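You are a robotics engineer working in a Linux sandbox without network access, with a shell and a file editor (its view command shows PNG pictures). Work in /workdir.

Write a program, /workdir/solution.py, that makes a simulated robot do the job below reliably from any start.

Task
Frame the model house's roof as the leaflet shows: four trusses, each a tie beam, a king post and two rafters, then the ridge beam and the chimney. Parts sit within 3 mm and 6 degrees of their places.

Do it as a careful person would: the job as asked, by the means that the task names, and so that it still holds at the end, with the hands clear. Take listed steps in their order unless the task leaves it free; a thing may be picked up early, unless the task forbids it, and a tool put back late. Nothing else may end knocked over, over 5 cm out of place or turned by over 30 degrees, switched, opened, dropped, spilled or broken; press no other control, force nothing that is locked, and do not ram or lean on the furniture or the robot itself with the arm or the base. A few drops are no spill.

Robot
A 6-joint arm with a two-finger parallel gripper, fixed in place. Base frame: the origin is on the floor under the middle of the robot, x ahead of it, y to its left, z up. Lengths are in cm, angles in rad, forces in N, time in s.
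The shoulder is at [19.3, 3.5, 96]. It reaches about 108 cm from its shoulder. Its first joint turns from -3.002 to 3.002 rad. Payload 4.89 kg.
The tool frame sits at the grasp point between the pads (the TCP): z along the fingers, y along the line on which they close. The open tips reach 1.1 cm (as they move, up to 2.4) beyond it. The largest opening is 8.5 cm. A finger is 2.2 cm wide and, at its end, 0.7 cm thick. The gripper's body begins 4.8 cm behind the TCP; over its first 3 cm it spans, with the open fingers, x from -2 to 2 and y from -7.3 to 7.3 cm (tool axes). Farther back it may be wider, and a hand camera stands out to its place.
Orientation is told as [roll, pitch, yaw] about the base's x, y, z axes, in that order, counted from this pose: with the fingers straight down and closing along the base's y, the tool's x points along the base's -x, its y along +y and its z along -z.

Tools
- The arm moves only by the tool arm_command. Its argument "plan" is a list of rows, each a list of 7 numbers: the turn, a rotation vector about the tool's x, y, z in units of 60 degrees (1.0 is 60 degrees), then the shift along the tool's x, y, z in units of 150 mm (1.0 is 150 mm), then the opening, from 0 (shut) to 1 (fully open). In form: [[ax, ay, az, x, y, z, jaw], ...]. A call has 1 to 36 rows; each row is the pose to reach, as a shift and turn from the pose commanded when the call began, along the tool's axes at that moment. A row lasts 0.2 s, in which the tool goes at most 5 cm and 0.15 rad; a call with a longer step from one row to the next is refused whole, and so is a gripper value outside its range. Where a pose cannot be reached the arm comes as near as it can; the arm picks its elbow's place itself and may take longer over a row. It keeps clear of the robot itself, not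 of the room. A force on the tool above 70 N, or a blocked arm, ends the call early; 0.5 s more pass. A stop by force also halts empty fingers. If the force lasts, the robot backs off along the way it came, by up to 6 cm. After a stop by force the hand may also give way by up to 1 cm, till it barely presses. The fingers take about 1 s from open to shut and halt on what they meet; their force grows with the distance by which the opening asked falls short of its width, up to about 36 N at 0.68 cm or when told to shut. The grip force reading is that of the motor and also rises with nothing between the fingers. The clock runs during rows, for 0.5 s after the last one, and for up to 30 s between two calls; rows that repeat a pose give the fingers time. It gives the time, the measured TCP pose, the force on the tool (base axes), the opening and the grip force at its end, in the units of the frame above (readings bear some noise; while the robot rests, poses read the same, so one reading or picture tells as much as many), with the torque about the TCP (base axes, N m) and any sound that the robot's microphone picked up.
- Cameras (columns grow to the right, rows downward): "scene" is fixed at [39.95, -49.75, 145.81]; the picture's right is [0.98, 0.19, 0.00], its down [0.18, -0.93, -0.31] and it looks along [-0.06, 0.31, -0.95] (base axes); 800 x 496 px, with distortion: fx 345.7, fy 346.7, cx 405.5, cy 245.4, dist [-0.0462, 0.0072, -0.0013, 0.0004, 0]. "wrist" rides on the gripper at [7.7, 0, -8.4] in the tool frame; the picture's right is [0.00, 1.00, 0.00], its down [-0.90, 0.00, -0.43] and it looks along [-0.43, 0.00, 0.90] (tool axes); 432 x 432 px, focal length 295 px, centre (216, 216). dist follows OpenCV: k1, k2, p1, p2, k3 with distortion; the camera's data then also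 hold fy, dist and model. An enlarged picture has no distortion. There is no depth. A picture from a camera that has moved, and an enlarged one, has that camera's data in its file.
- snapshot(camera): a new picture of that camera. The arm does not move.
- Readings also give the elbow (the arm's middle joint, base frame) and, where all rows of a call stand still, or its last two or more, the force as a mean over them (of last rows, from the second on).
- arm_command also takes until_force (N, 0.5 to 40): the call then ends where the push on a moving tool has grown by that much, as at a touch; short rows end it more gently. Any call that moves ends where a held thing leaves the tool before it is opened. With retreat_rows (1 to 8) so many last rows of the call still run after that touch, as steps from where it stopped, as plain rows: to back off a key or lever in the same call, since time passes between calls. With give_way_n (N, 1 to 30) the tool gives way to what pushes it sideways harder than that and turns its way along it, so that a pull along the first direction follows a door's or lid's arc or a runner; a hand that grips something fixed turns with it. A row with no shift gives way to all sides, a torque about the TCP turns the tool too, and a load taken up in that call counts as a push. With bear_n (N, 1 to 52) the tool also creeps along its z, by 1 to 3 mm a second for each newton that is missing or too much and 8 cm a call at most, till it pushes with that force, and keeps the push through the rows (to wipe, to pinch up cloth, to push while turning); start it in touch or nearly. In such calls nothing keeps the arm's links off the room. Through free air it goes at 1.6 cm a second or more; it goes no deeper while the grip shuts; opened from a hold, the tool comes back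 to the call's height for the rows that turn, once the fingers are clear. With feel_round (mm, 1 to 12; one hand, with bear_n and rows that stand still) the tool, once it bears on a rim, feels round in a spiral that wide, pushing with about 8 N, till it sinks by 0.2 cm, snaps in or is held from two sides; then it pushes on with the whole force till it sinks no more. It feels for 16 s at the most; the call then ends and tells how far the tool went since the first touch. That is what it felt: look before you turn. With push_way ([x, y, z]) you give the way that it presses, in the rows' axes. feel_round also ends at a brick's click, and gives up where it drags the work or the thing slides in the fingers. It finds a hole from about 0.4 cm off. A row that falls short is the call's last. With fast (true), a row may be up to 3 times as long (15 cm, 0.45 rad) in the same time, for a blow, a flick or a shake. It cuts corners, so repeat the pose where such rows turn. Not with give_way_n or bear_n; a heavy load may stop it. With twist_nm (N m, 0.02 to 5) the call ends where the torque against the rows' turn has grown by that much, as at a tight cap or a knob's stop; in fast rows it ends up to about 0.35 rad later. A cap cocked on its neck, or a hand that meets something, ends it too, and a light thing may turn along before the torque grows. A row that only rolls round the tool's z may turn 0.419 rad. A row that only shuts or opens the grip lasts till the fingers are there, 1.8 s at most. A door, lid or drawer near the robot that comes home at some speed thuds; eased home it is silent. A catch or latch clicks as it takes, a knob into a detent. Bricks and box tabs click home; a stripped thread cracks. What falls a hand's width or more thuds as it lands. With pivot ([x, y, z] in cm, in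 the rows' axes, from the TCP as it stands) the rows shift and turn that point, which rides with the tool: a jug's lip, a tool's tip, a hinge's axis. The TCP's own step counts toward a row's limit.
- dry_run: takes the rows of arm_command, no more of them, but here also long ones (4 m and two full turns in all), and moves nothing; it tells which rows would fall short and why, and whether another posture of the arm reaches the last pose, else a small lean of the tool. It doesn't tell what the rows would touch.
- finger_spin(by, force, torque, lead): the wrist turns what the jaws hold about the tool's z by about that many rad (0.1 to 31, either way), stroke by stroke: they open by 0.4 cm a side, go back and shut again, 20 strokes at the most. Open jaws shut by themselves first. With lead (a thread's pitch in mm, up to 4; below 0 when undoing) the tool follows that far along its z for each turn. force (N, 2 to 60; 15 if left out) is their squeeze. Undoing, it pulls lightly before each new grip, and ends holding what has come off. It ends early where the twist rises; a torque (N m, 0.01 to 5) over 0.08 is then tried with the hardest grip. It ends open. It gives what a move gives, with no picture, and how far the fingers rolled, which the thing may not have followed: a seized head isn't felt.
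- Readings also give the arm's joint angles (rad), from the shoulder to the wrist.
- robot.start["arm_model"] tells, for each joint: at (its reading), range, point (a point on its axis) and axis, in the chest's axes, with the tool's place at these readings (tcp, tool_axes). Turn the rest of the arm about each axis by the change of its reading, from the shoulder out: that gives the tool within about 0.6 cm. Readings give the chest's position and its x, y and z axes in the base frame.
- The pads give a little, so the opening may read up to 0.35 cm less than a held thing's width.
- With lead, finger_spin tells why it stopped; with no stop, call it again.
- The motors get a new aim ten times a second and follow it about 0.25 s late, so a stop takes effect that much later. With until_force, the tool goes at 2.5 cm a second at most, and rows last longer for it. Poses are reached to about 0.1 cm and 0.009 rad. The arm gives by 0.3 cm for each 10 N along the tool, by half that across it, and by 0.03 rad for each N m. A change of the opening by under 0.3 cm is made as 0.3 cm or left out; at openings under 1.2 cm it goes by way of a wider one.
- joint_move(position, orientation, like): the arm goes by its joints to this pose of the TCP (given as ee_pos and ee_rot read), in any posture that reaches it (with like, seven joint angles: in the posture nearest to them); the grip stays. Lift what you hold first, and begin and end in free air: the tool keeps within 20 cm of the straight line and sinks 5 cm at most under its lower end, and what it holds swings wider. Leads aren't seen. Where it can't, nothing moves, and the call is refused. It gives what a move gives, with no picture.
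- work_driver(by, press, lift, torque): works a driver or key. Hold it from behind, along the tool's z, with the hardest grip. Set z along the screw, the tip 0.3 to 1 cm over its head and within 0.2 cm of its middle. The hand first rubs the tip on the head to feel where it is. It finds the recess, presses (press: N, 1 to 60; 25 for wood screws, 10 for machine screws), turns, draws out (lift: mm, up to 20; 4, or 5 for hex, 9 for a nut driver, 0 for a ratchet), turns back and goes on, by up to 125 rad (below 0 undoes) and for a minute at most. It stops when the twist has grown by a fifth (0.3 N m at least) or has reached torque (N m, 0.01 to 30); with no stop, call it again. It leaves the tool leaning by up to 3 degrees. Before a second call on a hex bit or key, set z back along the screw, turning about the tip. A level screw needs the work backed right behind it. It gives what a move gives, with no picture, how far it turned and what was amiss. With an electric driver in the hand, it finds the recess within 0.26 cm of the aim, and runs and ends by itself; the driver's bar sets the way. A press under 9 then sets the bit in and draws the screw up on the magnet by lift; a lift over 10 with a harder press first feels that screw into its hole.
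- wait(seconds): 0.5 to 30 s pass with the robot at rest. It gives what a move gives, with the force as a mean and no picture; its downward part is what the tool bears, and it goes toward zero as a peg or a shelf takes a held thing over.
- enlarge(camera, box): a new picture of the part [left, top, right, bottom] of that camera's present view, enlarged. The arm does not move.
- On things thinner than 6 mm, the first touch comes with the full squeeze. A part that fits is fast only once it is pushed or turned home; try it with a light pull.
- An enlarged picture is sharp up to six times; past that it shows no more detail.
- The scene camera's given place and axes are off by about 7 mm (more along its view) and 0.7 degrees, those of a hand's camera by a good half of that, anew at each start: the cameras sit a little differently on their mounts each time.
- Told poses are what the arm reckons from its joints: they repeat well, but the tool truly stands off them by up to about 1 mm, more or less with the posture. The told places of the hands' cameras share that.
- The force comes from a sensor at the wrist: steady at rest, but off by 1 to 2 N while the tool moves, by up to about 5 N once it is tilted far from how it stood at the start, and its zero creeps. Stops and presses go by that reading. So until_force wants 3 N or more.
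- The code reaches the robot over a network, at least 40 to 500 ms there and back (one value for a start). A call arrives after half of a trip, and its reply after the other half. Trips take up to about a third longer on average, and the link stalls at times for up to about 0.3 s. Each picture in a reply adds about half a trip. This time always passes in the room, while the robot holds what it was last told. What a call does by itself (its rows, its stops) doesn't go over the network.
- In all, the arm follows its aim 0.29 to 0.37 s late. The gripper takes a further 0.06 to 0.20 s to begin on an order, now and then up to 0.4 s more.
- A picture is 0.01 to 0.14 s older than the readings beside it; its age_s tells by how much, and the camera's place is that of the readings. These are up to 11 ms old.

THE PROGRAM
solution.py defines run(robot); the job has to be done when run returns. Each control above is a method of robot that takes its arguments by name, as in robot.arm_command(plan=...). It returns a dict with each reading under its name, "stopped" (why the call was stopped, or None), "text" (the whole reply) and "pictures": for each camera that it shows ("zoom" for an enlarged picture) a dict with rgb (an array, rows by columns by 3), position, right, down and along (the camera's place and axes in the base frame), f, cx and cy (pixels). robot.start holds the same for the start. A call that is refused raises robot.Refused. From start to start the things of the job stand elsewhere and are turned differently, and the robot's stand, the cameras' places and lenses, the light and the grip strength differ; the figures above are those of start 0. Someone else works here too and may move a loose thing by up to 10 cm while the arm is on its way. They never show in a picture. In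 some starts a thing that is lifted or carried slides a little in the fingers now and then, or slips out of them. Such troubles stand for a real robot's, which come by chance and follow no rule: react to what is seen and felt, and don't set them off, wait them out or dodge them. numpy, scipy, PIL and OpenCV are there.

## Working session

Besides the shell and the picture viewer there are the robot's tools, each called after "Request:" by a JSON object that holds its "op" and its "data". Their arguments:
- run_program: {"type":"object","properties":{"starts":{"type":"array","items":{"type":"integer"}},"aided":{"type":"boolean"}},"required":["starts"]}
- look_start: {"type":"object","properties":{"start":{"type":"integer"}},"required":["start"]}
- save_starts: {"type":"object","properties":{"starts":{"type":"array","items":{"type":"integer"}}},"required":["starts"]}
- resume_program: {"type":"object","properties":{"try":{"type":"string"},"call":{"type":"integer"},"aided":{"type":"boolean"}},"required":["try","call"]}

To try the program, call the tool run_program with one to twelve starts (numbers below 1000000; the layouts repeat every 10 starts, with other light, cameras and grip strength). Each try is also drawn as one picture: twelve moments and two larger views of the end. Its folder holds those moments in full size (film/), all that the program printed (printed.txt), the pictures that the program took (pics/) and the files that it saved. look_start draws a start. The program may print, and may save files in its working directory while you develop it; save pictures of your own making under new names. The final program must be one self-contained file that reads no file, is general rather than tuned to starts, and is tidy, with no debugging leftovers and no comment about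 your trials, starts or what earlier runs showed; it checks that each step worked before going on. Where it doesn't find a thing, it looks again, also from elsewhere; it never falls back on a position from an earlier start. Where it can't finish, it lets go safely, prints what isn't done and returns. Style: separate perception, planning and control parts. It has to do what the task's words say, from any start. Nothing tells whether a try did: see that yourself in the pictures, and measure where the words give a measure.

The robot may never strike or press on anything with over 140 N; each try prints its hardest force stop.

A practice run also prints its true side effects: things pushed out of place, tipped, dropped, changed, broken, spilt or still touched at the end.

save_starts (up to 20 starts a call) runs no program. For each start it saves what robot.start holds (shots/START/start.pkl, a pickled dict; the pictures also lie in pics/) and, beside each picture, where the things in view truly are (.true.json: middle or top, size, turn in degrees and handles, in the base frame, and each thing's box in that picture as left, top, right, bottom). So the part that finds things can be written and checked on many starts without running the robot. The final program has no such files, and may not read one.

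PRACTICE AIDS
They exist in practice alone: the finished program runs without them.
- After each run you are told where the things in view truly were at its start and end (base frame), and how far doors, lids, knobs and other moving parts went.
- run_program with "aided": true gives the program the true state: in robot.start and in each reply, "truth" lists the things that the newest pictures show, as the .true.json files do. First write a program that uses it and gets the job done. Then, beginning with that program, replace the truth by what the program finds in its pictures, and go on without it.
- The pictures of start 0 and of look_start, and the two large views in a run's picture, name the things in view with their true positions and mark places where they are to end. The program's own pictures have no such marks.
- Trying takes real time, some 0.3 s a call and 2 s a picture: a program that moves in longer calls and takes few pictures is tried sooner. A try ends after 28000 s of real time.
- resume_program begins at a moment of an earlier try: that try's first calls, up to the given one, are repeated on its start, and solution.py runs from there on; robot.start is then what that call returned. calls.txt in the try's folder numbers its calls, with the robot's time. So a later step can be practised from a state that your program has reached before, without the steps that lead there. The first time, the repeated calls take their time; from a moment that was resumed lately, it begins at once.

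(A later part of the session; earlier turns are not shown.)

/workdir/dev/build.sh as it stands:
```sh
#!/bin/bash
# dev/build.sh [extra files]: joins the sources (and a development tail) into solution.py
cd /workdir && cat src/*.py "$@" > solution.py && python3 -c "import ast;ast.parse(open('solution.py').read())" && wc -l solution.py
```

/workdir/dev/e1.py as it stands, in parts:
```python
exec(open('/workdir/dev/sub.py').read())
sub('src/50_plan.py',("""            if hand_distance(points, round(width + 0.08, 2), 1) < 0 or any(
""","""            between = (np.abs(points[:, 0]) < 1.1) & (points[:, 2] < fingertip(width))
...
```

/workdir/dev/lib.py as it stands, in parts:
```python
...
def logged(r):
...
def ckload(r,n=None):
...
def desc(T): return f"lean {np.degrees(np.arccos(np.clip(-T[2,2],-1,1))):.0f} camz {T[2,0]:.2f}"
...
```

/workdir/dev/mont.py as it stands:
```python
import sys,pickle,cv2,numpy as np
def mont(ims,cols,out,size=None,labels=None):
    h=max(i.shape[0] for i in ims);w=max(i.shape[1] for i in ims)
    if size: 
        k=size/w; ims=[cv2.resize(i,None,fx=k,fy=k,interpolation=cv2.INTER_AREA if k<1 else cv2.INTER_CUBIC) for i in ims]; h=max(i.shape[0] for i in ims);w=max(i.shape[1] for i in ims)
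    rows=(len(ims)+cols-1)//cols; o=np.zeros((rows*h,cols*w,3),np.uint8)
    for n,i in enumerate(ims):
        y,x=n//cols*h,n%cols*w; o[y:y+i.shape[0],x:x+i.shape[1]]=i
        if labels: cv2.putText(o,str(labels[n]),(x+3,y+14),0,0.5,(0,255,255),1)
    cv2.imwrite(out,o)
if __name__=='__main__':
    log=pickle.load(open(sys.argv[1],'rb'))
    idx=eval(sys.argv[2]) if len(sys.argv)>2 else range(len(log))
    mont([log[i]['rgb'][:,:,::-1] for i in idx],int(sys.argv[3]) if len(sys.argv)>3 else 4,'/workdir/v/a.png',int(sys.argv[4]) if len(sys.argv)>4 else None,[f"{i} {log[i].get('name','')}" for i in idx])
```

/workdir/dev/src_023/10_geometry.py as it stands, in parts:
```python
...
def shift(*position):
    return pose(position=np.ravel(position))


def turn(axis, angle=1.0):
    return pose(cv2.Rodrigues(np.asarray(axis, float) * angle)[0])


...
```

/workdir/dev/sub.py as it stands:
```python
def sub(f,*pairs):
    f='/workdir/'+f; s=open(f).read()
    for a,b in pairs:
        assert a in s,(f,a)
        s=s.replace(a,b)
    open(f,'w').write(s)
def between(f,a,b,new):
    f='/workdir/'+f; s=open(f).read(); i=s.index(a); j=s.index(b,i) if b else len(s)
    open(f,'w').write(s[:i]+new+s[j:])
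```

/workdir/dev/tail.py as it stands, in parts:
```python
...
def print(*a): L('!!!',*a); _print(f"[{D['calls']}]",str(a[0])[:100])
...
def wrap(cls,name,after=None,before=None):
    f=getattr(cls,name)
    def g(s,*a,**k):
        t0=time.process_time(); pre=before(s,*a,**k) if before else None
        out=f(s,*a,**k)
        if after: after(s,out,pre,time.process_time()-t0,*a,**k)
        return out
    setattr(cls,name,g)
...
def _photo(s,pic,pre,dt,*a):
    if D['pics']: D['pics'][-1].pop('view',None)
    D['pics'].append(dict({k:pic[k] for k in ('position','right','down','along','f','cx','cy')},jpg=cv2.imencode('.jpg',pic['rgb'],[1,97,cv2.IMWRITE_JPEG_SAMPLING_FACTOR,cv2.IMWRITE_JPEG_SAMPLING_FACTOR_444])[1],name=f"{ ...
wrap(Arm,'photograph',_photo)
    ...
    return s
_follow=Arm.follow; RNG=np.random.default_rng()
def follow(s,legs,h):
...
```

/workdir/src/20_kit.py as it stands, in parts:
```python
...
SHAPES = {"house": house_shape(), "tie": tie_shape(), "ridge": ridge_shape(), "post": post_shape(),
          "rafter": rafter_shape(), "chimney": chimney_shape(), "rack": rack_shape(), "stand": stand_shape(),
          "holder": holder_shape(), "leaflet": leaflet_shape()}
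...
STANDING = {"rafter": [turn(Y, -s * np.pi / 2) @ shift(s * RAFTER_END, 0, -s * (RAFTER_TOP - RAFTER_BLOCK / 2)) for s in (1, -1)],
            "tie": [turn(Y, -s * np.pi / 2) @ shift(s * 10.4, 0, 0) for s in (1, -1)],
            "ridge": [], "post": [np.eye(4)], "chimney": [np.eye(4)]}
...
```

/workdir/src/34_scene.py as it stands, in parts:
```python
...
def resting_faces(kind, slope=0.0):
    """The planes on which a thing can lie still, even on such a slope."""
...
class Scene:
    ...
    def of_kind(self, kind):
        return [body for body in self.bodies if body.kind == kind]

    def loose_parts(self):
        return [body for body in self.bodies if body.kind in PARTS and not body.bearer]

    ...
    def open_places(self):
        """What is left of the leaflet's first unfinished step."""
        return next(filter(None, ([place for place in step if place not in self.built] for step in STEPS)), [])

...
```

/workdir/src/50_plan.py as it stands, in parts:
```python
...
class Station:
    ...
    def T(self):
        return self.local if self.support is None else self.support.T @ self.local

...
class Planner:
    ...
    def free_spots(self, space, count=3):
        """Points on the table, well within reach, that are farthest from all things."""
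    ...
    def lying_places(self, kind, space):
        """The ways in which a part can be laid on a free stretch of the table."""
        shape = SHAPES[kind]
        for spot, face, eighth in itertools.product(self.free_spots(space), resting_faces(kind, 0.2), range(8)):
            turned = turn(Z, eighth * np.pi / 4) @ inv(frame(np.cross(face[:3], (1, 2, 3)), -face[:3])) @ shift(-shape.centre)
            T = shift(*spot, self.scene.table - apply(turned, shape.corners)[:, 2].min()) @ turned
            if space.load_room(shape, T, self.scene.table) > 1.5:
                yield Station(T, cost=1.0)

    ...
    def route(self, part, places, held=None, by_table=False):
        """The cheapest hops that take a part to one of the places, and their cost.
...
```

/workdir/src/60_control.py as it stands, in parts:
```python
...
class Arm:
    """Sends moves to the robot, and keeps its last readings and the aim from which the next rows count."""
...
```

```bash
cd /workdir && cat > /tmp/e6.py <<'EOF'
exec(open('/workdir/dev/sub.py').read())
sub('src/50_plan.py',('''        """The ways in which a part can be laid on a free stretch of the table."""
        shape = SHAPES[kind]
        for spot, face, eighth in itertools.product(self.free_spots(space), resting_faces(kind, 0.2), range(8)):
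''','''        """The ways in which a part can be laid on a free stretch of the table; one that fits no socket may stand on end."""
        shape, faces = SHAPES[kind], resting_faces(kind, 0.2 if STANDING[kind] else 0.05)
        for spot, face, eighth in itertools.product(self.free_spots(space), faces, range(8)):
'''))
EOF
python3 /tmp/e6.py
cat > /tmp/t6.py <<'EOF'
exec(open('/workdir/dev/lib.py').read())
for s,n in ((53,601),(54,642),(58,710),(59,740),(60,541),(61,673),(62,743),(66,564)):
    b=ckload(f'023_start{s}',n); sc=b.scene; r=sc.of_kind('ridge')[0]
    r.T=shift(0,0,-.1)@r.T@turn(X,np.pi/2); r.examined=True
    t=time.time(); h,c=b.planner.route(r,sc.open_places(),by_table=True)
    print(s,'%.1f'%c,h and [(x.grasp.width,x.grasp.T[:3,3].round(1),desc(x.station.T@x.grasp.T)) for x in h],'%.1fs'%(time.time()-t))
for s,n in ((53,60),(54,60),(58,60),(59,60),(60,60),(61,60),(62,60),(66,60)):
    b=ckload(f'023_start{s}',n+30); sc=b.scene; r=[p for p in sc.loose_parts() if p.kind=='tie'][0]
    r.T=r.T@turn(X,np.pi/2); r.examined=True
    t=time.time(); h,c=b.planner.route(r,sc.open_places()[:1])
    print(s,'%.1f'%c,h and [(x.grasp.width,x.grasp.T[:3,3].round(1),desc(x.station.T@x.grasp.T)) for x in h],'%.1fs'%(time.time()-t))
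EOF
export OMP_NUM_THREADS=1 OPENBLAS_NUM_THREADS=1; python3 /tmp/t6.py
```

```text
53 12.7 [(1.7, array([-2.6,  2.4,  0. ]), 'lean 75 camz 0.97'), (1.5, array([ 0.9,  0. , -1.9]), 'lean 30 camz 0.50')] 3.0s
54 12.7 [(1.7, array([-3.2,  2.1,  0. ]), 'lean 60 camz 0.87'), (1.5, array([0.4, 0. , 1.6]), 'lean 45 camz 0.71')] 0.7s
58 12.7 [(1.7, array([-6.6,  2.4,  0. ]), 'lean 75 camz 0.97'), (1.5, array([ 0.4,  0. , -1.6]), 'lean 45 camz 0.71')] 0.5s
59 12.3 [(1.7, array([-2.6,  2.4,  0. ]), 'lean 75 camz 0.97'), (1.5, array([ 0.4,  0. , -1.6]), 'lean 45 camz 0.71')] 1.4s
60 12.3 [(1.7, array([-2.6,  2.4,  0. ]), 'lean 75 camz 0.97'), (1.5, array([0.4, 0. , 1.6]), 'lean 45 camz 0.71')] 0.5s
61 12.3 [(1.7, array([-2.6,  2.4,  0. ]), 'lean 75 camz 0.97'), (1.5, array([0.4, 0. , 1.6]), 'lean 45 camz 0.71')] 0.7s
62 12.3 [(1.7, array([2.6, 2.4, 0. ]), 'lean 75 camz 0.97'), (1.5, array([-0.4,  0. ,  1.6]), 'lean 45 camz 0.71')] 1.4s
66 12.3 [(1.7, array([2.6, 2.4, 0. ]), 'lean 75 camz 0.97'), (1.5, array([-0.4,  0. , -1.6]), 'lean 45 camz 0.71')] 0.7s
53 11.8 [(1.4, array([-2.9,  2.1,  0. ]), 'lean 60 camz 0.87'), (1.4, array([-2.5,  0. ,  0.8]), 'lean 45 camz 0.70')] 2.9s
54 11.8 [(1.4, array([2.9, 2.1, 0. ]), 'lean 60 camz 0.87'), (1.4, array([ 2.5,  0. , -0.8]), 'lean 45 camz 0.71')] 0.4s
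58 11.4 [(1.4, array([-2.3,  2.4,  0. ]), 'lean 75 camz 0.97'), (1.4, array([-2.5,  0. , -0.8]), 'lean 45 camz 0.71')] 0.4s
59 11.8 [(1.4, array([2.9, 2.1, 0. ]), 'lean 60 camz 0.87'), (1.4, array([ 2.5,  0. , -0.8]), 'lean 45 camz 0.71')] 0.7s
60 11.8 [(1.4, array([2.9, 2.1, 0. ]), 'lean 60 camz 0.87'), (1.4, array([-1.1,  0. , -1. ]), 'lean 30 camz 0.50')] 0.4s
61 12.3 [(1.4, array([-5.7,  2.1,  0. ]), 'lean 60 camz 0.87'), (1.4, array([-2.5,  0. ,  0.8]), 'lean 45 camz 0.71')] 0.7s
62 11.8 [(1.4, array([2.9, 2.1, 0. ]), 'lean 60 camz 0.87'), (1.4, array([ 2.5,  0. , -0.8]), 'lean 45 camz 0.71')] 0.7s
66 12.3 [(1.4, array([-2.9,  2.1,  0. ]), 'lean 60 camz 0.87'), (1.4, array([-2.5,  0. ,  0.8]), 'lean 45 camz 0.70')] 0.6s
```

```bash
cd /workdir && cat > /tmp/e7.py <<'EOF'
exec(open('/workdir/dev/sub.py').read())
sub('dev/tail.py',("_follow=Arm.follow;","wrap(Scene,'take_up',lambda s,*a:setattr(s.load,'tested',0))\n_follow=Arm.follow;"),
("sys._getframe(4).f_code.co_name}\",gap","sys._getframe(4).f_code.co_name}\",gap"))
EOF
python3 /tmp/e7.py; echo "dict(setbacks=12,upto=4,sab={'tie':.6},sabmax=3,sabat=(.3,1.0))" > dev/cfg.txt; dev/build.sh dev/tail.py
```

```text
2453 solution.py
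```

Request:
{"op": "run_program", "data": {"starts": [50,51,52,53,54,56,57,59]}}

```text
start 50: the program ran to its end; ended at 1466 s after 731 calls; force stops 0; side effects: none; picture: runs/024_start50/film.png
truly, at the start (base frame, cm): model house middle [63.5, -10.0, 77.8], turned -90.0 degrees; rafter middle [73.6, 8.1, 75.2], turned 121.0 degrees; rafter middle [48.6, 12.3, 74.7], turned 59.0 degrees; rafter middle [63.4, 14.6, 77.2], turned 90.0 degrees; rafter middle [80.8, -12.9, 74.7], turned 27.0 degrees; rafter middle [45.3, 15.9, 74.7], turned -91.0 degrees; rafter middle [64.6, 31.2, 77.2], turned -49.0 degrees; rafter middle [48.9, 29.4, 75.3], turned 145.0 degrees; rafter middle [81.0, 37.6, 74.7], turned -26.0 degrees; tie beam middle [60.3, -35.2, 74.7], turned -3.0 degrees; king post middle [54.0, -51.3, 79.5], turned -100.0 degrees; tie beam middle [46.0, -35.7, 74.7], turned -88.0 degrees; king post middle [58.6, -52.2, 79.5], turned -100.0 degrees; tie beam middle [82.0, -42.0, 74.7], turned -85.0 degrees; king post middle [63.2, -53.0, 79.5], turned -100.0 degrees; tie beam middle [66.2, -42.3, 74.7], turned 3.0 degrees
truly, at the end (base frame, cm): model house middle [63.1, -9.3, 77.8], turned -91.0 degrees; rafter middle [73.6, 8.1, 75.2], turned 121.0 degrees; rafter middle [48.6, 12.3, 74.7], turned 59.0 degrees; rafter middle [63.4, 14.6, 77.2], turned 90.0 degrees; rafter middle [80.8, -12.9, 74.7], turned 27.0 degrees; rafter middle [45.3, 15.9, 74.7], turned -91.0 degrees; rafter middle [64.6, 31.2, 77.2], turned -49.0 degrees; rafter middle [48.9, 29.4, 75.3], turned 145.0 degrees; rafter middle [81.0, 37.6, 74.7], turned -26.0 degrees; tie beam middle [63.9, -36.2, 74.7], turned 0.0 degrees; king post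 middle [54.0, -51.3, 79.5], turned -100.0 degrees; tie beam middle [89.4, 22.7, 74.7], turned 37.0 degrees; king post middle [58.6, -52.2, 79.5], turned -100.0 degrees; tie beam middle [82.0, -42.0, 74.7], turned -85.0 degrees; king post middle [63.2, -53.0, 79.5], turned -100.0 degrees; tie beam middle [63.8, -36.2, 76.1], turned 0.0 degrees
[49] Trying again: let go on purpose.
[100] Trying again: a tie is not to be found.
[107] Trying again: let go on purpose.
[120] Trying again: let go on purpose.
[171] Trying again: a tie is not to be found.
[235] Trying again: the tie does not go into its place.
[268] Trying again: the hand has no room to put the tie down.
[346] Trying again: the hand has no room to put the tie down.
[361] Trying again: the holder may have moved.
[414] Trying again: the tie does not go into its place.
[505] Trying again: the tie does not go into its place.
[559] Trying again: the tie does not go into its place.
[612] Trying again: the tie does not go into its place.
[673] Trying again: the tie does not go into its place.
[725] Trying again: the tie does not go into its place.
[731] Not done: tie beam 1, tie beam 2, tie beam 3, tie beam 4, king post 1, king post 2, king post 3, kin

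start 51: the program ran to its end; ended at 1191 s after 626 calls; force stops 0; side effects: none; picture: runs/024_start51/film.png
truly, at the start (base frame, cm): model house middle [62.2, 46.6, 77.8], turned 140.0 degrees; rafter middle [30.4, 48.5, 75.2], turned -95.0 degrees; rafter middle [40.7, 43.4, 74.7], turned -45.0 degrees; rafter middle [41.5, 64.6, 75.3], turned 103.0 degrees; rafter middle [15.6, 53.7, 74.7], turned -22.0 degrees; rafter middle [15.9, 79.0, 74.7], turned -70.0 degrees; rafter middle [19.9, 61.2, 75.3], turned -6.0 degrees; rafter middle [32.5, 82.2, 74.7], turned -112.0 degrees; rafter middle [37.8, 73.3, 75.1], turned 87.0 degrees; tie beam middle [69.1, 29.7, 74.7], turned 43.0 degrees; king post middle [81.3, 13.6, 79.5], turned -42.0 degrees; tie beam middle [68.7, 22.3, 74.7], turned 52.0 degrees; king post middle [84.5, 17.0, 79.5], turned -42.0 degrees; tie beam middle [73.8, 18.2, 74.7], turned 59.0 degrees; king post middle [87.7, 20.5, 79.5], turned -42.0 degrees; tie beam middle [90.4, 8.0, 74.7], turned 63.0 degrees
truly, at the end (base frame, cm): model house middle [62.2, 46.6, 77.8], turned 140.0 degrees; rafter middle [30.4, 48.5, 75.2], turned -95.0 degrees; rafter middle [40.7, 43.4, 74.7], turned -45.0 degrees; rafter middle [41.5, 64.6, 75.3], turned 103.0 degrees; rafter middle [15.6, 53.7, 74.7], turned -22.0 degrees; rafter middle [15.9, 79.0, 74.7], turned -70.0 degrees; rafter middle [19.9, 61.2, 75.3], turned -6.0 degrees; rafter middle [32.5, 82.2, 74.7], turned -112.0 degrees; rafter middle [37.8, 73.3, 75.1], turned 87.0 degrees; tie beam middle [59.0, 45.5, 79.9], turned 140.0 degrees; king post middle [81.3, 13.6, 79.5], turned -42.0 degrees; tie beam middle [62.8, 50.1, 79.9], turned 140.0 degrees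; king post middle [84.5, 17.0, 79.5], turned -42.0 degrees; tie beam middle [68.1, 51.6, 78.5], turned 134.0 degrees; king post middle [87.7, 20.5, 79.5], turned -42.0 degrees; tie beam middle [66.6, 54.7, 79.9], turned -40.0 degrees
[49] Trying again: let go on purpose.
[58] Trying again: a tie lies otherwise than thought.
[65] Trying again: let go on purpose.
[83] Trying again: let go on purpose.
[132] Trying again: a tie is not to be found.
[196] Trying again: the holder may have moved.
[344] Trying again: a tie is not to be found.
[380] Trying again: a tie is not to be found.
[416] Trying again: a tie is not to be found.
[450] Trying again: a tie is not to be found.
[486] Trying again: a tie is not to be found.
[520] Trying again: a tie is not to be found.
[556] Trying again: a tie is not to be found.
[592] Trying again: a tie is not to be found.
[626] Trying again: a tie is not to be found.
[626] Not done: tie beam 4, king post 1, king post 2, king post 3, king post 4, rafter 1 on the chimney's

start 52: the program ran to its end; ended at 1323 s after 853 calls; force stops 0; side effects: none; picture: runs/024_start52/film.png
truly, at the start (base frame, cm): model house middle [46.4, 45.7, 77.8], turned 46.0 degrees; rafter middle [12.6, 59.6, 75.3], turned -141.0 degrees; rafter middle [42.9, 67.0, 74.7], turned -125.0 degrees; rafter middle [26.0, 51.2, 74.7], turned 74.0 degrees; rafter middle [34.4, 68.9, 74.7], turned 62.0 degrees; rafter middle [2.8, 62.8, 74.7], turned 142.0 degrees; rafter middle [10.8, 72.1, 77.2], turned -45.0 degrees; rafter middle [14.1, 75.5, 77.2], turned -45.0 degrees; rafter middle [20.2, 85.1, 75.0], turned 41.0 degrees; tie beam middle [53.4, 32.9, 74.7], turned 45.0 degrees; king post middle [59.6, 5.8, 79.5], turned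 -49.0 degrees; tie beam middle [69.1, 49.5, 74.7], turned 119.0 degrees; king post middle [63.1, 8.9, 79.5], turned -49.0 degrees; tie beam middle [56.6, 28.6, 74.7], turned -132.0 degrees; king post middle [66.7, 12.0, 79.5], turned -49.0 degrees; tie beam middle [58.7, 17.9, 74.7], turned 43.0 degrees
truly, at the end (base frame, cm): 
[77] Trying again: let go on purpose.
[128] Trying again: a tie is not to be found.
[135] Trying again: let go on purpose.
[201] Trying again: the tie does not go into its place.
[254] Trying again: the tie does not go into its place.
[349] Trying again: the tie does not go into its place.
[388] Trying again: the tie does not go into its place.
[446] Trying again: the tie does not go into its place.
[540] Trying again: the tie does not go into its place.
[598] Trying again: the tie does not go into its place.
[646] Trying again: the tie does not go into its place.
[738] Trying again: the tie does not go into its place.
[793] Trying again: the tie does not go into its place.
[847] Trying again: the tie does not go into its place.
[853] Not done: tie beam 2, tie beam 3, tie beam 4, king post 1, king post 2, king post 3, king post 4, ra

start 53: the program ran to its end; ended at 486 s after 265 calls; force stops 0; side effects: none; picture: runs/024_start53/film.png
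truly, at the start (base frame, cm): model house middle [46.0, 56.9, 77.8], turned -42.0 degrees; rafter middle [57.7, 67.4, 74.7], turned 106.0 degrees; rafter middle [26.3, 68.8, 77.2], turned 127.0 degrees; rafter middle [38.7, 81.8, 75.0], turned -7.0 degrees; rafter middle [31.4, 74.7, 75.8], turned 81.0 degrees; rafter middle [14.9, 89.9, 74.7], turned -161.0 degrees; rafter middle [19.4, 61.9, 74.7], turned 134.0 degrees; rafter middle [12.9, 61.4, 74.7], turned 123.0 degrees; rafter middle [31.3, 96.8, 75.1], turned 98.0 degrees; tie beam middle [56.2, 41.7, 74.7], turned 46.0 degrees; king post middle [77.8, 22.5, 79.5], turned -27.0 degrees; tie beam middle [64.7, 39.9, 74.7], turned 31.0 degrees; king post middle [80.0, 26.7, 79.5], turned -27.0 degrees; tie beam middle [59.6, 22.1, 74.7], turned 144.0 degrees; king post middle [82.1, 30.9, 79.5], turned -27.0 degrees; tie beam middle [76.3, 40.8, 74.7], turned 37.0 degrees
truly, at the end (base frame, cm): model house middle [46.0, 56.9, 77.8], turned -42.0 degrees; rafter middle [57.7, 67.4, 74.7], turned 106.0 degrees; rafter middle [26.3, 68.8, 77.2], turned 127.0 degrees; rafter middle [38.7, 81.8, 75.0], turned -7.0 degrees; rafter middle [31.4, 74.7, 75.8], turned 81.0 degrees; rafter middle [14.9, 89.9, 74.7], turned -161.0 degrees; rafter middle [19.4, 61.9, 74.7], turned 134.0 degrees; rafter middle [12.9, 61.4, 74.7], turned 123.0 degrees; rafter middle [31.3, 96.8, 75.1], turned 98.0 degrees; tie beam middle [53.4, 62.4, 79.9], turned 138.0 degrees; tie beam middle [41.3, 49.1, 79.9], turned 138.0 degrees; tie beam middle [49.3, 57.9, 79.9], turned 138.0 degrees; tie beam middle [45.3, 53.5, 79.9], turned 138.0 degrees; ridge beam middle [32.9, 46.0, 74.8], turned 127.0 degrees; model chimney middle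 [51.5, 77.8, 80.5], turned -132.0 degrees; rafter trestle middle [29.8, 71.4, 76.4], turned 135.0 degrees
[57] Trying again: let go on purpose.
[106] Trying again: a tie is not to be found.
[137] Trying again: the tie does not go into its place.

start 54: the program ran to its end; ended at 838 s after 580 calls; force stops 0; side effects: none; picture: runs/024_start54/film.png
truly, at the start (base frame, cm): model house middle [55.5, 48.5, 77.8], turned -45.0 degrees; rafter middle [23.6, 55.9, 74.7], turned 132.0 degrees; rafter middle [35.1, 45.8, 74.7], turned 121.0 degrees; rafter middle [31.9, 61.4, 75.8], turned 5.0 degrees; rafter middle [62.3, 69.0, 74.7], turned -24.0 degrees; rafter middle [13.1, 74.8, 74.7], turned 22.0 degrees; rafter middle [43.7, 82.1, 74.7], turned -168.0 degrees; rafter middle [27.9, 71.9, 75.3], turned -51.0 degrees; rafter middle [54.1, 81.7, 74.7], turned 42.0 degrees; tie beam middle [62.1, 29.2, 74.7], turned 41.0 degrees; king post middle [78.6, 13.0, 79.5], turned -47.0 degrees; tie beam middle [74.7, 31.3, 74.7], turned -126.0 degrees; king post middle [82.0, 16.2, 79.5], turned -47.0 degrees; tie beam middle [84.1, 46.3, 74.7], turned 132.0 degrees; king post middle [85.5, 19.4, 79.5], turned -47.0 degrees; tie beam middle [79.4, 24.9, 74.7], turned 37.0 degrees
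truly, at the end (base frame, cm): model house middle [55.5, 48.5, 77.8], turned -45.0 degrees; rafter middle [23.6, 55.9, 74.7], turned 132.0 degrees; rafter middle [35.1, 45.8, 74.7], turned 121.0 degrees; rafter middle [31.9, 61.4, 75.8], turned 5.0 degrees; rafter middle [62.3, 69.0, 74.7], turned -24.0 degrees; rafter middle [13.1, 74.8, 74.7], turned 22.0 degrees; rafter middle [43.7, 82.1, 74.7], turned -168.0 degrees; rafter middle [27.9, 71.9, 75.3], turned -51.0 degrees; rafter middle [54.1, 81.7, 74.7], turned 42.0 degrees; tie beam middle [50.4, 40.9, 79.9], turned 135.0 degrees; tie beam middle [60.1, 45.1, 78.4], turned 179.0 degrees; tie beam middle [54.6, 45.1, 79.9], turned -45.0 degrees; tie beam middle [58.8, 49.4, 80.6], turned 135.0 degrees; ridge beam middle [47.5, 34.4, 74.8], turned 123.0 degrees; model chimney middle [37.2, 87.0, 80.5], turned 130.0 degrees; rafter trestle middle [26.4, 74.0, 76.4], turned -45.0 degrees
[78] Trying again: let go on purpose.
[97] Trying again: let go on purpose.
[147] Trying again: a tie is not to be found.
[173] Trying again: let go on purpose.
[224] Trying again: a tie is not to be found.
[260] Trying again: a tie is not to be found.
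[296] Trying again: a tie is not to be found.
[332] Trying again: a tie is not to be found.
[366] Trying again: a tie is not to be found.
[402] Trying again: a tie is not to be found.
[438] Trying again: a tie is not to be found.
[474] Trying again: a tie is not to be found.
[510] Trying again: a tie is not to be found.
[544] Trying again: a tie is not to be found.
[580] Trying again: a tie is not to be found.
[580] Not done: tie beam 3, tie beam 4, king post 1, king post 2, king post 3, king post 4, rafter 1 on th

start 56: the program ran to its end; ended at 1049 s after 680 calls; force stops 0; side effects: none; picture: runs/024_start56/film.png
truly, at the start (base frame, cm): model house middle [52.2, 43.9, 77.8], turned -42.0 degrees; rafter middle [24.4, 48.9, 74.7], turned -49.0 degrees; rafter middle [35.6, 52.8, 75.0], turned 38.0 degrees; rafter middle [56.5, 61.8, 74.7], turned 83.0 degrees; rafter middle [27.6, 57.8, 75.3], turned -164.0 degrees; rafter middle [11.6, 63.0, 74.7], turned -143.0 degrees; rafter middle [21.3, 69.9, 77.2], turned -48.0 degrees; rafter middle [19.4, 80.3, 74.7], turned -165.0 degrees; rafter middle [22.8, 71.9, 75.3], turned 0.0 degrees; tie beam middle [61.4, 26.8, 74.7], turned -144.0 degrees; king post middle [76.0, 0.8, 79.5], turned -25.0 degrees; tie beam middle [64.8, 20.2, 74.7], turned 49.0 degrees; king post middle [78.0, 5.1, 79.5], turned -25.0 degrees; tie beam middle [73.7, 20.0, 74.7], turned -126.0 degrees; king post middle [80.0, 9.4, 79.5], turned -25.0 degrees; tie beam middle [81.3, 40.8, 74.7], turned -62.0 degrees
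truly, at the end (base frame, cm): model house middle [52.1, 43.9, 77.8], turned -42.0 degrees; rafter middle [24.4, 48.9, 74.7], turned -49.0 degrees; rafter middle [35.6, 52.8, 75.0], turned 38.0 degrees; rafter middle [56.5, 61.8, 74.7], turned 83.0 degrees; rafter middle [27.6, 57.8, 75.3], turned -164.0 degrees; rafter middle [11.6, 63.0, 74.7], turned -143.0 degrees; rafter middle [21.3, 69.9, 77.2], turned -48.0 degrees; rafter middle [19.4, 80.3, 74.7], turned -165.0 degrees; rafter middle [22.8, 71.9, 75.3], turned 0.0 degrees; tie beam middle [49.7, 38.5, 79.9], turned 141.0 degrees; king post middle [76.0, 0.8, 79.5], turned -25.0 degrees; tie beam middle [51.4, 40.5, 79.9], turned 138.0 degrees; king post middle [78.0, 5.1, 79.5], turned -25.0 degrees; tie beam middle [55.5, 44.9, 79.9], turned -42.0 degrees; king post middle [80.0, 9.4, 79.5], turned -25.0 degrees; tie beam middle [48.9, 35.4, 79.9], turned -35.0 degrees
[57] Trying again: let go on purpose.
[70] Trying again: let go on purpose.
[121] Trying again: a tie is not to be found.
[183] Trying again: the tie does not go into its place.
[244] Trying again: the tie does not go into its place.
[300] Trying again: let go on purpose.
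[351] Trying again: a tie is not to be found.
[416] Trying again: the tie does not go into its place.
[464] Trying again: a tie is not to be found.
[500] Trying again: a tie is not to be found.
[536] Trying again: a tie is not to be found.
[572] Trying again: a tie is not to be found.
[608] Trying again: a tie is not to be found.
[644] Trying again: a tie is not to be found.
[680] Trying again: a tie is not to be found.
[680] Not done: tie beam 1, tie beam 4, king post 1, king post 2, king post 3, king post 4, rafter 1 on th

start 57: the program ran to its end; ended at 1432 s after 907 calls; force stops 0; side effects: none; picture: runs/024_start57/film.png
truly, at the start (base frame, cm): model house middle [38.8, 49.6, 77.8], turned -43.0 degrees; rafter middle [38.9, 76.5, 74.7], turned -123.0 degrees; rafter middle [19.8, 64.6, 75.3], turned -73.0 degrees; rafter middle [23.0, 64.3, 77.2], turned 138.0 degrees; rafter middle [51.3, 64.1, 74.7], turned 35.0 degrees; rafter middle [21.6, 92.8, 74.7], turned -119.0 degrees; rafter middle [-3.0, 80.2, 74.7], turned 25.0 degrees; rafter middle [-0.9, 61.3, 74.7], turned -23.0 degrees; rafter middle [13.0, 79.4, 75.8], turned 37.0 degrees; tie beam middle [55.5, 30.6, 74.7], turned 74.0 degrees; king post middle [61.1, 13.3, 79.5], turned -53.0 degrees; tie beam middle [48.5, 14.6, 74.7], turned -35.0 degrees; king post middle [64.9, 16.1, 79.5], turned -53.0 degrees; tie beam middle [63.8, 49.3, 74.7], turned -46.0 degrees; king post middle [68.6, 19.0, 79.5], turned -53.0 degrees; tie beam middle [64.2, 25.2, 74.7], turned 43.0 degrees
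truly, at the end (base frame, cm): model house middle [40.2, 46.7, 77.8], turned -23.0 degrees; rafter middle [38.9, 76.5, 74.7], turned -123.0 degrees; rafter middle [19.8, 64.6, 75.3], turned -73.0 degrees; rafter middle [23.0, 64.3, 77.2], turned 138.0 degrees; rafter middle [51.3, 64.1, 74.7], turned 35.0 degrees; rafter middle [21.6, 92.8, 74.7], turned -119.0 degrees; rafter middle [-3.0, 80.2, 74.7], turned 25.0 degrees; rafter middle [-0.9, 61.3, 74.7], turned -23.0 degrees; rafter middle [13.0, 79.4, 75.8], turned 37.0 degrees; tie beam middle [43.9, 46.5, 75.9], turned 93.0 degrees; king post middle [61.1, 13.3, 79.5], turned -53.0 degrees; tie beam middle [48.5, 14.6, 74.7], turned -35.0 degrees; king post middle [64.9, 16.1, 79.5], turned -53.0 degrees; tie beam middle [62.0, 33.7, 76.1], turned -180.0 degrees; king post middle [68.6, 19.0, 79.5], turned -53.0 degrees; tie beam middle [62.1, 33.7, 74.7], turned -180.0 degrees
[61] Trying again: let go on purpose.
[122] Trying again: a tie is not to be found.
[129] Trying again: let go on purpose.
[146] Trying again: let go on purpose.
[197] Trying again: a tie is not to be found.
[233] Trying again: a part slipped out of the fingers.
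[298] Trying again: a tie is not to be found.
[370] Trying again: a tie is not to be found.
[434] Trying again: the tie does not go into its place.
[492] Trying again: the tie does not go into its place.
[586] Trying again: the tie does not go into its place.
[643] Trying again: the tie does not go into its place.
[701] Trying again: the tie does not go into its place.
[791] Trying again: the tie does not go into its place.
[845] Trying again: the tie does not go into its place.
[901] Trying again: the tie does not go into its place.
[907] Not done: tie beam 1, tie beam 2, tie beam 3, tie beam 4, king post 1, king post 2, king post 3, kin

start 59: the program ran to its end; ended at 1074 s after 640 calls; force stops 0; side effects: none; picture: runs/024_start59/film.png
truly, at the start (base frame, cm): model house middle [52.3, 56.3, 77.8], turned -40.0 degrees; rafter middle [15.1, 67.0, 74.7], turned 59.0 degrees; rafter middle [30.0, 88.9, 75.3], turned -42.0 degrees; rafter middle [59.0, 80.1, 74.7], turned -46.0 degrees; rafter middle [48.7, 90.9, 74.7], turned 87.0 degrees; rafter middle [26.8, 94.4, 75.3], turned -171.0 degrees; rafter middle [18.7, 86.1, 77.2], turned -44.0 degrees; rafter middle [21.9, 89.5, 77.2], turned -44.0 degrees; rafter middle [14.1, 91.2, 75.1], turned -149.0 degrees; tie beam middle [65.7, 43.3, 74.7], turned 44.0 degrees; king post middle [77.3, 24.0, 79.5], turned -70.0 degrees; tie beam middle [67.2, 40.2, 74.7], turned 45.0 degrees; king post middle [81.7, 25.6, 79.5], turned -70.0 degrees; tie beam middle [70.0, 37.5, 74.7], turned 43.0 degrees; king post middle [86.1, 27.2, 79.5], turned -70.0 degrees; tie beam middle [69.8, 27.5, 74.7], turned 46.0 degrees
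truly, at the end (base frame, cm): model house middle [52.2, 56.3, 77.8], turned -40.0 degrees; rafter middle [15.1, 67.0, 74.7], turned 59.0 degrees; rafter middle [30.0, 88.9, 75.3], turned -42.0 degrees; rafter middle [59.0, 80.1, 74.7], turned -46.0 degrees; rafter middle [48.7, 90.9, 74.7], turned 87.0 degrees; rafter middle [26.8, 94.4, 75.3], turned -171.0 degrees; rafter middle [18.7, 86.1, 77.2], turned -44.0 degrees; rafter middle [21.9, 89.5, 77.2], turned -44.0 degrees; rafter middle [14.1, 91.2, 75.1], turned -149.0 degrees; tie beam middle [47.7, 48.4, 79.9], turned 139.0 degrees; king post middle [77.3, 24.0, 79.5], turned -70.0 degrees; tie beam middle [53.5, 52.2, 78.2], turned -73.0 degrees; king post middle [81.7, 25.6, 79.5], turned -70.0 degrees; tie beam middle [59.4, 62.0, 79.9], turned 139.0 degrees; king post middle [86.1, 27.2, 79.5], turned -70.0 degrees; tie beam middle [55.5, 57.5, 79.9], turned 140.0 degrees
[73] Trying again: let go on purpose.
[122] Trying again: a tie is not to be found.
[128] Trying again: let go on purpose.
[146] Trying again: let go on purpose.
[217] Trying again: the tie does not go into its place.
[309] Trying again: the tie does not go into its place.
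[358] Trying again: a tie is not to be found.
[392] Trying again: a tie is not to be found.
[428] Trying again: a tie is not to be found.
[464] Trying again: a tie is not to be found.
[498] Trying again: a tie is not to be found.
[534] Trying again: a tie is not to be found.
[568] Trying again: a tie is not to be found.
[604] Trying again: a tie is not to be found.
[640] Trying again: a tie is not to be found.
[640] Not done: tie beam 2, king post 1, king post 2, king post 3, king post 4, rafter 1 on the chimney's
```

```bash
cd /workdir; grep -H "DROP\|SABOT\|FLIPPED" runs/024_start*/log.txt | sed -e 's/runs.024_//; s/.log.txt//; s/  */ /g' | cut -c1-130; dev/lg 024_start50 46 240 150 | grep -v "detect [a-z]* \[\] missing 0" | head -90
```

```text
start50:[49 t=123] SABOTAGE 19 None
start50:[49 t=123] DROP tie [ 54.5 -11.6 85.3] house frame [-0. -9.1 11.4]
start50:[107 t=235] SABOTAGE 8 None
start50:[107 t=235] DROP tie [ 53.9 -16. 88.8] house frame [ 4.2 -9.6 14.8]
start50:[120 t=272] SABOTAGE 21 None
start50:[120 t=272] DROP tie [ 55.6 -15.9 88.7] house frame [ 4.2 -7.9 14.7]
start50:[729 t=1455] DROP tie [ 63.8 -36.2 76. ] house frame [25.2 1.4 2.1]
start51:[49 t=117] SABOTAGE 9 None
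start51:[49 t=117] DROP tie [69.4 39.7 88.9] house frame [-11.8 0.6 15. ]
start51:[58 t=138] tell_apart 0 -> 15 FLIPPED
start51:[65 t=163] SABOTAGE 13 None
start51:[65 t=163] DROP tie [69.8 47. 89.1] house frame [-7.3 -5.2 15.1]
start51:[76 t=179] tell_apart 0 -> 15 FLIPPED
start51:[83 t=202] SABOTAGE 16 None
start51:[83 t=202] DROP tie [66.7 54.7 88.1] house frame [-0. -9. 14.1]
start52:[52 t=106] tell_apart 0 -> 15 FLIPPED
start52:[77 t=175] SABOTAGE 14 None
start52:[77 t=175] DROP tie [49.7 44.9 85.3] house frame [-0. -3. 11.3]
start52:[135 t=268] SABOTAGE 23 None
start52:[135 t=268] DROP tie [62. 47.4 89.1] house frame [ 10.2 -10.1 15.2]
start52:[146 t=289] tell_apart 0 -> 15 FLIPPED
start52:[851 t=1313] DROP tie [66.4 36.4 76.3] house frame [ 5.5 -21.4 2.2]
start53:[57 t=125] SABOTAGE 20 None
start53:[57 t=125] DROP tie [41.2 49.1 85.3] house frame [-0. -9. 11.4]
start54:[53 t=96] tell_apart 0 -> 15 FLIPPED
start54:[78 t=155] SABOTAGE 10 None
start54:[78 t=155] DROP tie [62.3 41.4 88.9] house frame [ 8.2 -0.2 15. ]
start54:[97 t=190] SABOTAGE 18 None
start54:[97 t=190] DROP tie [58.5 44.4 89.8] house frame [ 3.4 -0.8 15.8]
start54:[173 t=315] SABOTAGE 23 None
start54:[173 t=315] DROP tie [58.7 49.4 85.3] house frame [-0. 2.9 11.4]
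start56:[57 t=116] SABOTAGE 10 None
start56:[57 t=116] DROP tie [54.7 31.7 89. ] house frame [ 8.3 -7.4 15. ]
start56:[70 t=155] SABOTAGE 23 None
start56:[70 t=155] DROP tie [47.5 36.1 85.4] house frame [ 0. -8.9 11.4]
start56:[300 t=509] SABOTAGE 14 None
start56:[300 t=509] DROP tie [47.3 36.1 88. ] house frame [-0.1 -9. 14. ]
start57:[61 t=134] SABOTAGE 10 None
start57:[61 t=134] DROP tie [37.4 43.5 89.2] house frame [ 1.4 -5.4 15.3]
start57:[129 t=249] SABOTAGE 8 None
start57:[129 t=249] DROP tie [43.9 38.2 88.9] house frame [ 9.8 -4.9 15. ]
start57:[146 t=287] SABOTAGE 9 None
start57:[146 t=287] DROP tie [37.8 41.3 88.3] house frame [ 3.2 -6.7 14.4]
start57:[233 t=436] DROP tie [ 45.6 48.3 101.1] house frame [ 4.2 3.5 27.2]
start57:[244 t=456] tell_apart 0 -> 15 FLIPPED
start57:[302 t=541] tell_apart 0 -> 15 FLIPPED
start57:[905 t=1422] DROP tie [61.9 33.7 75.9] house frame [23.3 -3.7 1.9]
start59:[73 t=174] SABOTAGE 41 None
start59:[73 t=174] DROP tie [52.8 52.8 88.7] house frame [ 1. -2.4 14.8]
start59:[128 t=264] SABOTAGE 16 None
start59:[128 t=264] DROP tie [66.6 42.8 88.8] house frame [18. -1.1 14.8]
start59:[146 t=302] SABOTAGE 17 None
start59:[146 t=302] DROP tie [58.2 50.2 89.8] house frame [ 6.7 -0.9 15.9]
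start59:[157 t=318] tell_apart 0 -> 15 FLIPPED
[47] grip 0 gap 1.4 42.9 F [-0.1, 0.1, 0.1]
[48] PUT tie beam 1
[49] SABOTAGE 19 None
[49] !!! Trying again: let go on purpose.
[49] DROP tie [54.5 -11.6 85.3] house frame [-0. -9.1 11.4]
[50] grip 3.0 gap 2.96 0.0 F [0.3, 0.4, 0.3]
[56] detect tie [] missing 1 0.1s
[64] detect tie [] missing 1 0.2s
[64] TAKE STOCK
[70] ROOF house 0.82 [0.08 -0.02] []
[100] detect tie [] missing 1 0.7s
[100] !!! Trying again: a tie is not to be found.
[100] route tie [46.1 -35.7 74.6] 4.2 [(1.4, 3.0, 'house', 'lean 0 camz 0.00')] 0.2s
[100] TAKE tie [46.06 -35.66 74.65][0. -0. 92.3] tip [1.7 0. -0.2] lean 0 camz 0.00
[103] follow pic 47 tie True 0.93 True [46.02 -35.73 74.65][0. -0. 92.4] moved [-0.07 0.04 0.][0. -0. 0.]
[105] grip 0 gap 1.4 43.1 F [0.1, 0.7, 0.7]
[106] PUT tie beam 1
[107] SABOTAGE 8 None
[107] !!! Trying again: let go on purpose.
[107] DROP tie [53.9 -16. 88.8] house frame [4.2 -9.6 14.8]
[108] grip 3.0 gap 2.96 0.1 F [0.3, -0.3, 0.1]
[114] detect tie [([51.2, -25.9, 74.6], 0.86, True)] missing 1 1.5s
[114] route tie [51.2 -25.9 74.6] 4.2 [(1.4, 3.0, 'house', 'lean 0 camz 0.00')] 0.2s
[114] TAKE tie [51.21 -25.95 74.65][0. 0. -88.9] tip [1.7 0. -0.2] lean 0 camz -0.00
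[116] follow pic 51 tie True 0.93 True [51.23 -25.82 74.65][0. 0. -89.] moved [-0.13 0.03 0.][0. 0. -0.]
[118] grip 0 gap 1.4 43.3 F [0.4, 0.3, 0.8]
[119] PUT tie beam 1
[120] SABOTAGE 21 None
[120] !!! Trying again: let go on purpose.
[120] DROP tie [55.6 -15.9 88.7] house frame [4.2 -7.9 14.7]
[121] grip 3.0 gap 2.96 0.0 F [-0.1, 0.1, -0.4]
[127] detect tie [] missing 2 0.1s
[135] detect tie [] missing 2 0.1s
[135] TAKE STOCK
[141] ROOF house 0.81 [0. -0.01] []
[171] detect tie [] missing 2 0.8s
[171] !!! Trying again: a tie is not to be found.
[171] route tie [66.2 -42.3 74.6] 4.2 [(1.4, 3.0, 'house', 'lean 0 camz 0.00')] 0.4s
[171] TAKE tie [66.16 -42.25 74.65][-0. 0. 2.6] tip [-1.7 0. -0.2] lean 0 camz 0.00
[174] follow pic 77 tie True 0.95 True [66.23 -42.31 74.65][-0. 0. 2.6] moved [0.07 -0.06 0.][-0. -0. 0.]
[176] grip 0 gap 1.4 43.5 F [0.0, -0.1, 0.1]
[177] PUT tie beam 1
[180] sight pic 78 load 0.81 slid [-0.04 -0.04] 0.3 house 0.91 [0.02 -0.01] off [0.05 -0.05 5.51] [-0. 0.4 0.2]
[183] sight pic 79 load 0.83 slid [0.01 -0.01] -0.0 house 0.91 [0. 0.01] off [-0. -0.05 3.05] [0.1 -0.1 0.2]
[185] press False twist 0.17 dF [-0.6 -0.1 5.2] short [0. 0.02 0.28]
[187] sight pic 80 load 0.78 slid [0.03 -0.04] -3.1 house 0.93 [0. 0.02] off [-0.01 0.01 3.91] [-0. -3. 0.]
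[189] sight pic 81 load 0.83 slid [0.01 -0.] 0.0 house 0.91 [-0.01 -0.01] off [-0.02 0.01 2.96] [0. -0. 0.]
[190] press False twist 0.31 dF [-0.7 1.6 8.5] short [0.03 0.03 0.29]
[192] sight pic 82 load 0.77 slid [0.03 -0.04] -3.1 house 0.90 [0. 0.01] off [-0.02 0.01 3.83] [-0. -3.1 0.1]
[194] sight pic 83 load 0.82 slid [0. -0.] -0.1 house 0.88 [0.01 -0.02] off [-0.01 0.03 2.96] [0.2 0.2 0.]
[196] press True twist 0.05 dF [-0.6 -0.4 -0.9] short [-0.04 0. 0.6]
[197] send 2 [8.0] True off [0.05 0.19 -0.51] 0.035 F [1.2, 2.0, 7.0] M [-0.07, 0.14, -0.13] gap 1.4 
[198] press True twist 0.02 dF [0.1 -1.2 -5.7] short [0. 0.06 2.36]
[199] sight pic 84 load 0.76 slid [-0. -0.05] -3.6 house 0.92 [0.09 0.02] off [-0.07 -0.03 2.38] [-0.1 -5.9 -0.4]
[201] sight pic 85 load 0.80 slid [0. -0.] 0.0 house 0.94 [0.01 -0.02] off [-0.07 -0.05 3.92] [-0.2 -5.4 -0.7]
[203] sight pic 86 load 0.80 slid [-0. 0.] 0.0 house 0.93 [0.01 -0.] off [-0.01 0.01 3.02] [-0.1 0. -0.1]
[205] press False twist 0.27 dF [-0.3 2. 5.1] short [0.02 -0.05 0.26]
[206] send 2 [8.0] True off [-0.05 0. -0.03] 0.020 F [-3.5, -4.6, 8.6] M [-0.02, 0.2, 0.49] gap 1.4 
[207] press True twist 0.19 dF [4.7 2.6 -6.7] short [-0.02 0.13 2.32]
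[208] sight pic 87 load 0.73 slid [0.05 -0.07] -5.9 house 0.96 [-0. -0.13] off [-0.06 0.1 2.37] [-0.1 -6. -0.1]
[210] sight pic 88 load 0.77 slid [-0. 0.02] -0.0 house 0.92 [-0.07 -0.01] off [-0.21 0.06 3.95] [-0.1 -5.9 0.1]
[212] sight pic 89 load 0.79 slid [-0.01 -0.] 0.1 house 0.94 [0.03 0.03] off [-0.06 0.05 3.04] [0.2 0.2 0.]
[214] press True twist 0.08 dF [0.8 0.3 -0.7] short [0.08 -0.05 0.63]
[215] send 2 [8.0] True off [-0.1 0.12 -0.55] 0.032 F [4.1, 2.6, 8.0] M [-0.03, 0.08, -0.05] gap 1.4 
[216] press True twist 0.04 dF [-3.6 -1.7 -5.5] short [0.05 0.06 2.34]
[217] sight pic 90 load 0.77 slid [-0.04 0.01] -0.4 house 0.96 [0.04 0.02] off [-0.01 0.01 2.14] [-0.5 -2.6 -0.2]
[219] sight pic 91 load 0.75 slid [0.01 0.01] -0.3 house 0.91 [-0.01 -0.02] off [-0.02 -0.07 3.8] [-0.5 -2.4 -0.2]
[221] sight pic 92 load 0.78 slid [0. -0.] -0.2 house 0.95 [0.02 0.02] off [0.01 -0.06 3.01] [0.1 -0.2 0.1]
[222] press False twist 0.13 dF [1.7 2. 7.2] short [0.06 -0.01 0.35]
[223] send 2 [8.0] True off [0.08 0.16 -0.06] 0.022 F [-2.1, -6.3, 7.9] M [0.06, 0.2, 0.1] gap 1.4 
[224] press True twist 0.22 dF [3.7 2.3 -6.5] short [0.04 0.16 2.31]
[225] sight pic 93 load 0.76 slid [0.09 -0.08] -3.8 house 0.93 [-0.15 -0.04] off [-0. 0.09 2.32] [-0.3 -5. 0.3]
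[227] sight pic 94 load 0.74 slid [0. 0.] -0.1 house 0.94 [-0.09 -0.04] off [-0.16 0.04 3.89] [-0.3 -4.6 0.6]
[229] sight pic 95 load 0.76 slid [0. -0.] -0.0 house 0.96 [-0.03 0.01] off [0.02 -0.01 3.02] [-0.2 0.2 0.2]
[230] press False twist 0.21 dF [0.4 0.6 6.5] short [0.02 0.01 0.22]
[231] send 2 [8.0] True off [0.25 0.15 0.02] 0.020 F [-2.6, -0.2, 9.7] M [-0.04, 0.21, 0.01] gap 1.4 
[232] press True twist 0.04 dF [0.9 -1. -7.1] short [0.26 0.15 2.34]
[233] sight pic 96 load 0.79 slid [0.1 -0.04] -5.9 house 0.96 [-0.11 0.03] off [-0.08 0.25 2.36] [0. -5.8 1.]
[235] sight pic 97 load 0.74 slid [0.01 -0.01] 0.0 house 0.96 [-0.04 0.03] off [-0.04 0.2 3.99] [-0.1 -5.7 0.2]
[235] !!! Trying again: the tie does not go into its place.
[235] route tie [54.6 -11.2 83.9] 2.6 [(1.4, 0.0, 'house', 'lean 26 camz 0.44')] 0.1s
[235] PUT tie beam 1
[237] sight pic 98 load 0.76 slid [0.01 0.] -0.0 house 0.94 [-0.01 -0.02] off [-0.01 0.1 5.52] [0.2 -0.1 0.3]
[240] sight pic 99 load 0.78 slid [-0. -0.01] 0.0 house 0.96 [-0.01 0.02] off [0.01 -0.07 3.02] [0.1 -0. -0.2]
```

```bash
cd /workdir && cat dev/rv.py; cat > /tmp/v1.py <<'EOF'
exec(open('/workdir/dev/lib.py').read())
ims=[]
for s,c in ((50,135),(51,132),(54,224),(56,351),(57,197),(59,358)):
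    d,V=logged(f'024_start{s}')
    idx=[i for i,p in enumerate(d['log']) if c-50<int(p['name'].split()[0])<=c]
    print(s,[(i,d['log'][i]['name']) for i in idx[:11]])
    ims+= [V(i)[0].rgb[:,:,::-1] for i in (idx[0],idx[1])]
cv2.imwrite('v/a.png',np.vstack([np.hstack(ims[k:k+4]) for k in (0,4,8)]))
EOF
python3 /tmp/v1.py | cut -c1-200
```

```text
exec(open('/workdir/dev/lib.py').read())
d,V=logged(sys.argv[1]); ims=[];lab=[]
for i in eval(sys.argv[2]):
    v,B,R=V(i)
    k=float(sys.argv[4]) if len(sys.argv)>4 else 1.3
    ims.append(draw(v,B+R,k,B) if len(sys.argv)<6 else cv2.resize(v.rgb[:,:,::-1],None,fx=k,fy=k)); lab.append(f"{i} {d['log'][i]['name']}")
mont(ims,int(sys.argv[3]) if len(sys.argv)>3 else 3,'/workdir/v/a.png',None,lab)
50 [(39, '86 tour'), (40, '88 tour'), (41, '90 tour'), (42, '92 tour'), (43, '94 tour'), (44, '96 tour'), (45, '98 tour'), (46, '100 tour'), (47, '103 take'), (48, '110 tour'), (49, '112 tour')]
51 [(33, '86 tour'), (34, '88 tour'), (35, '90 tour'), (36, '92 tour'), (37, '94 tour'), (38, '96 tour'), (39, '98 tour'), (40, '100 tour'), (41, '102 tour'), (42, '104 tour'), (43, '106 tour')]
54 [(68, '176 tour'), (69, '178 tour'), (70, '180 tour'), (71, '182 tour'), (72, '184 tour'), (73, '186 tour'), (74, '188 tour'), (75, '190 tour'), (76, '192 tour'), (77, '194 tour'), (78, '196 tour')
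56 [(122, '303 tour'), (123, '305 tour'), (124, '307 tour'), (125, '309 tour'), (126, '311 tour'), (127, '313 tour'), (128, '315 tour'), (129, '317 tour'), (130, '319 tour'), (131, '321 tour'), (132, 
57 [(65, '149 tour'), (66, '151 tour'), (67, '153 tour'), (68, '155 tour'), (69, '157 tour'), (70, '159 tour'), (71, '161 tour'), (72, '163 tour'), (73, '165 tour'), (74, '167 tour'), (75, '169 tour')
59 [(118, '309 sight'), (119, '312 sight'), (120, '315 sight'), (121, '319 sight'), (122, '322 let_go'), (123, '324 tour'), (124, '326 tour'), (125, '328 tour'), (126, '330 tour'), (127, '332 tour'), 
```

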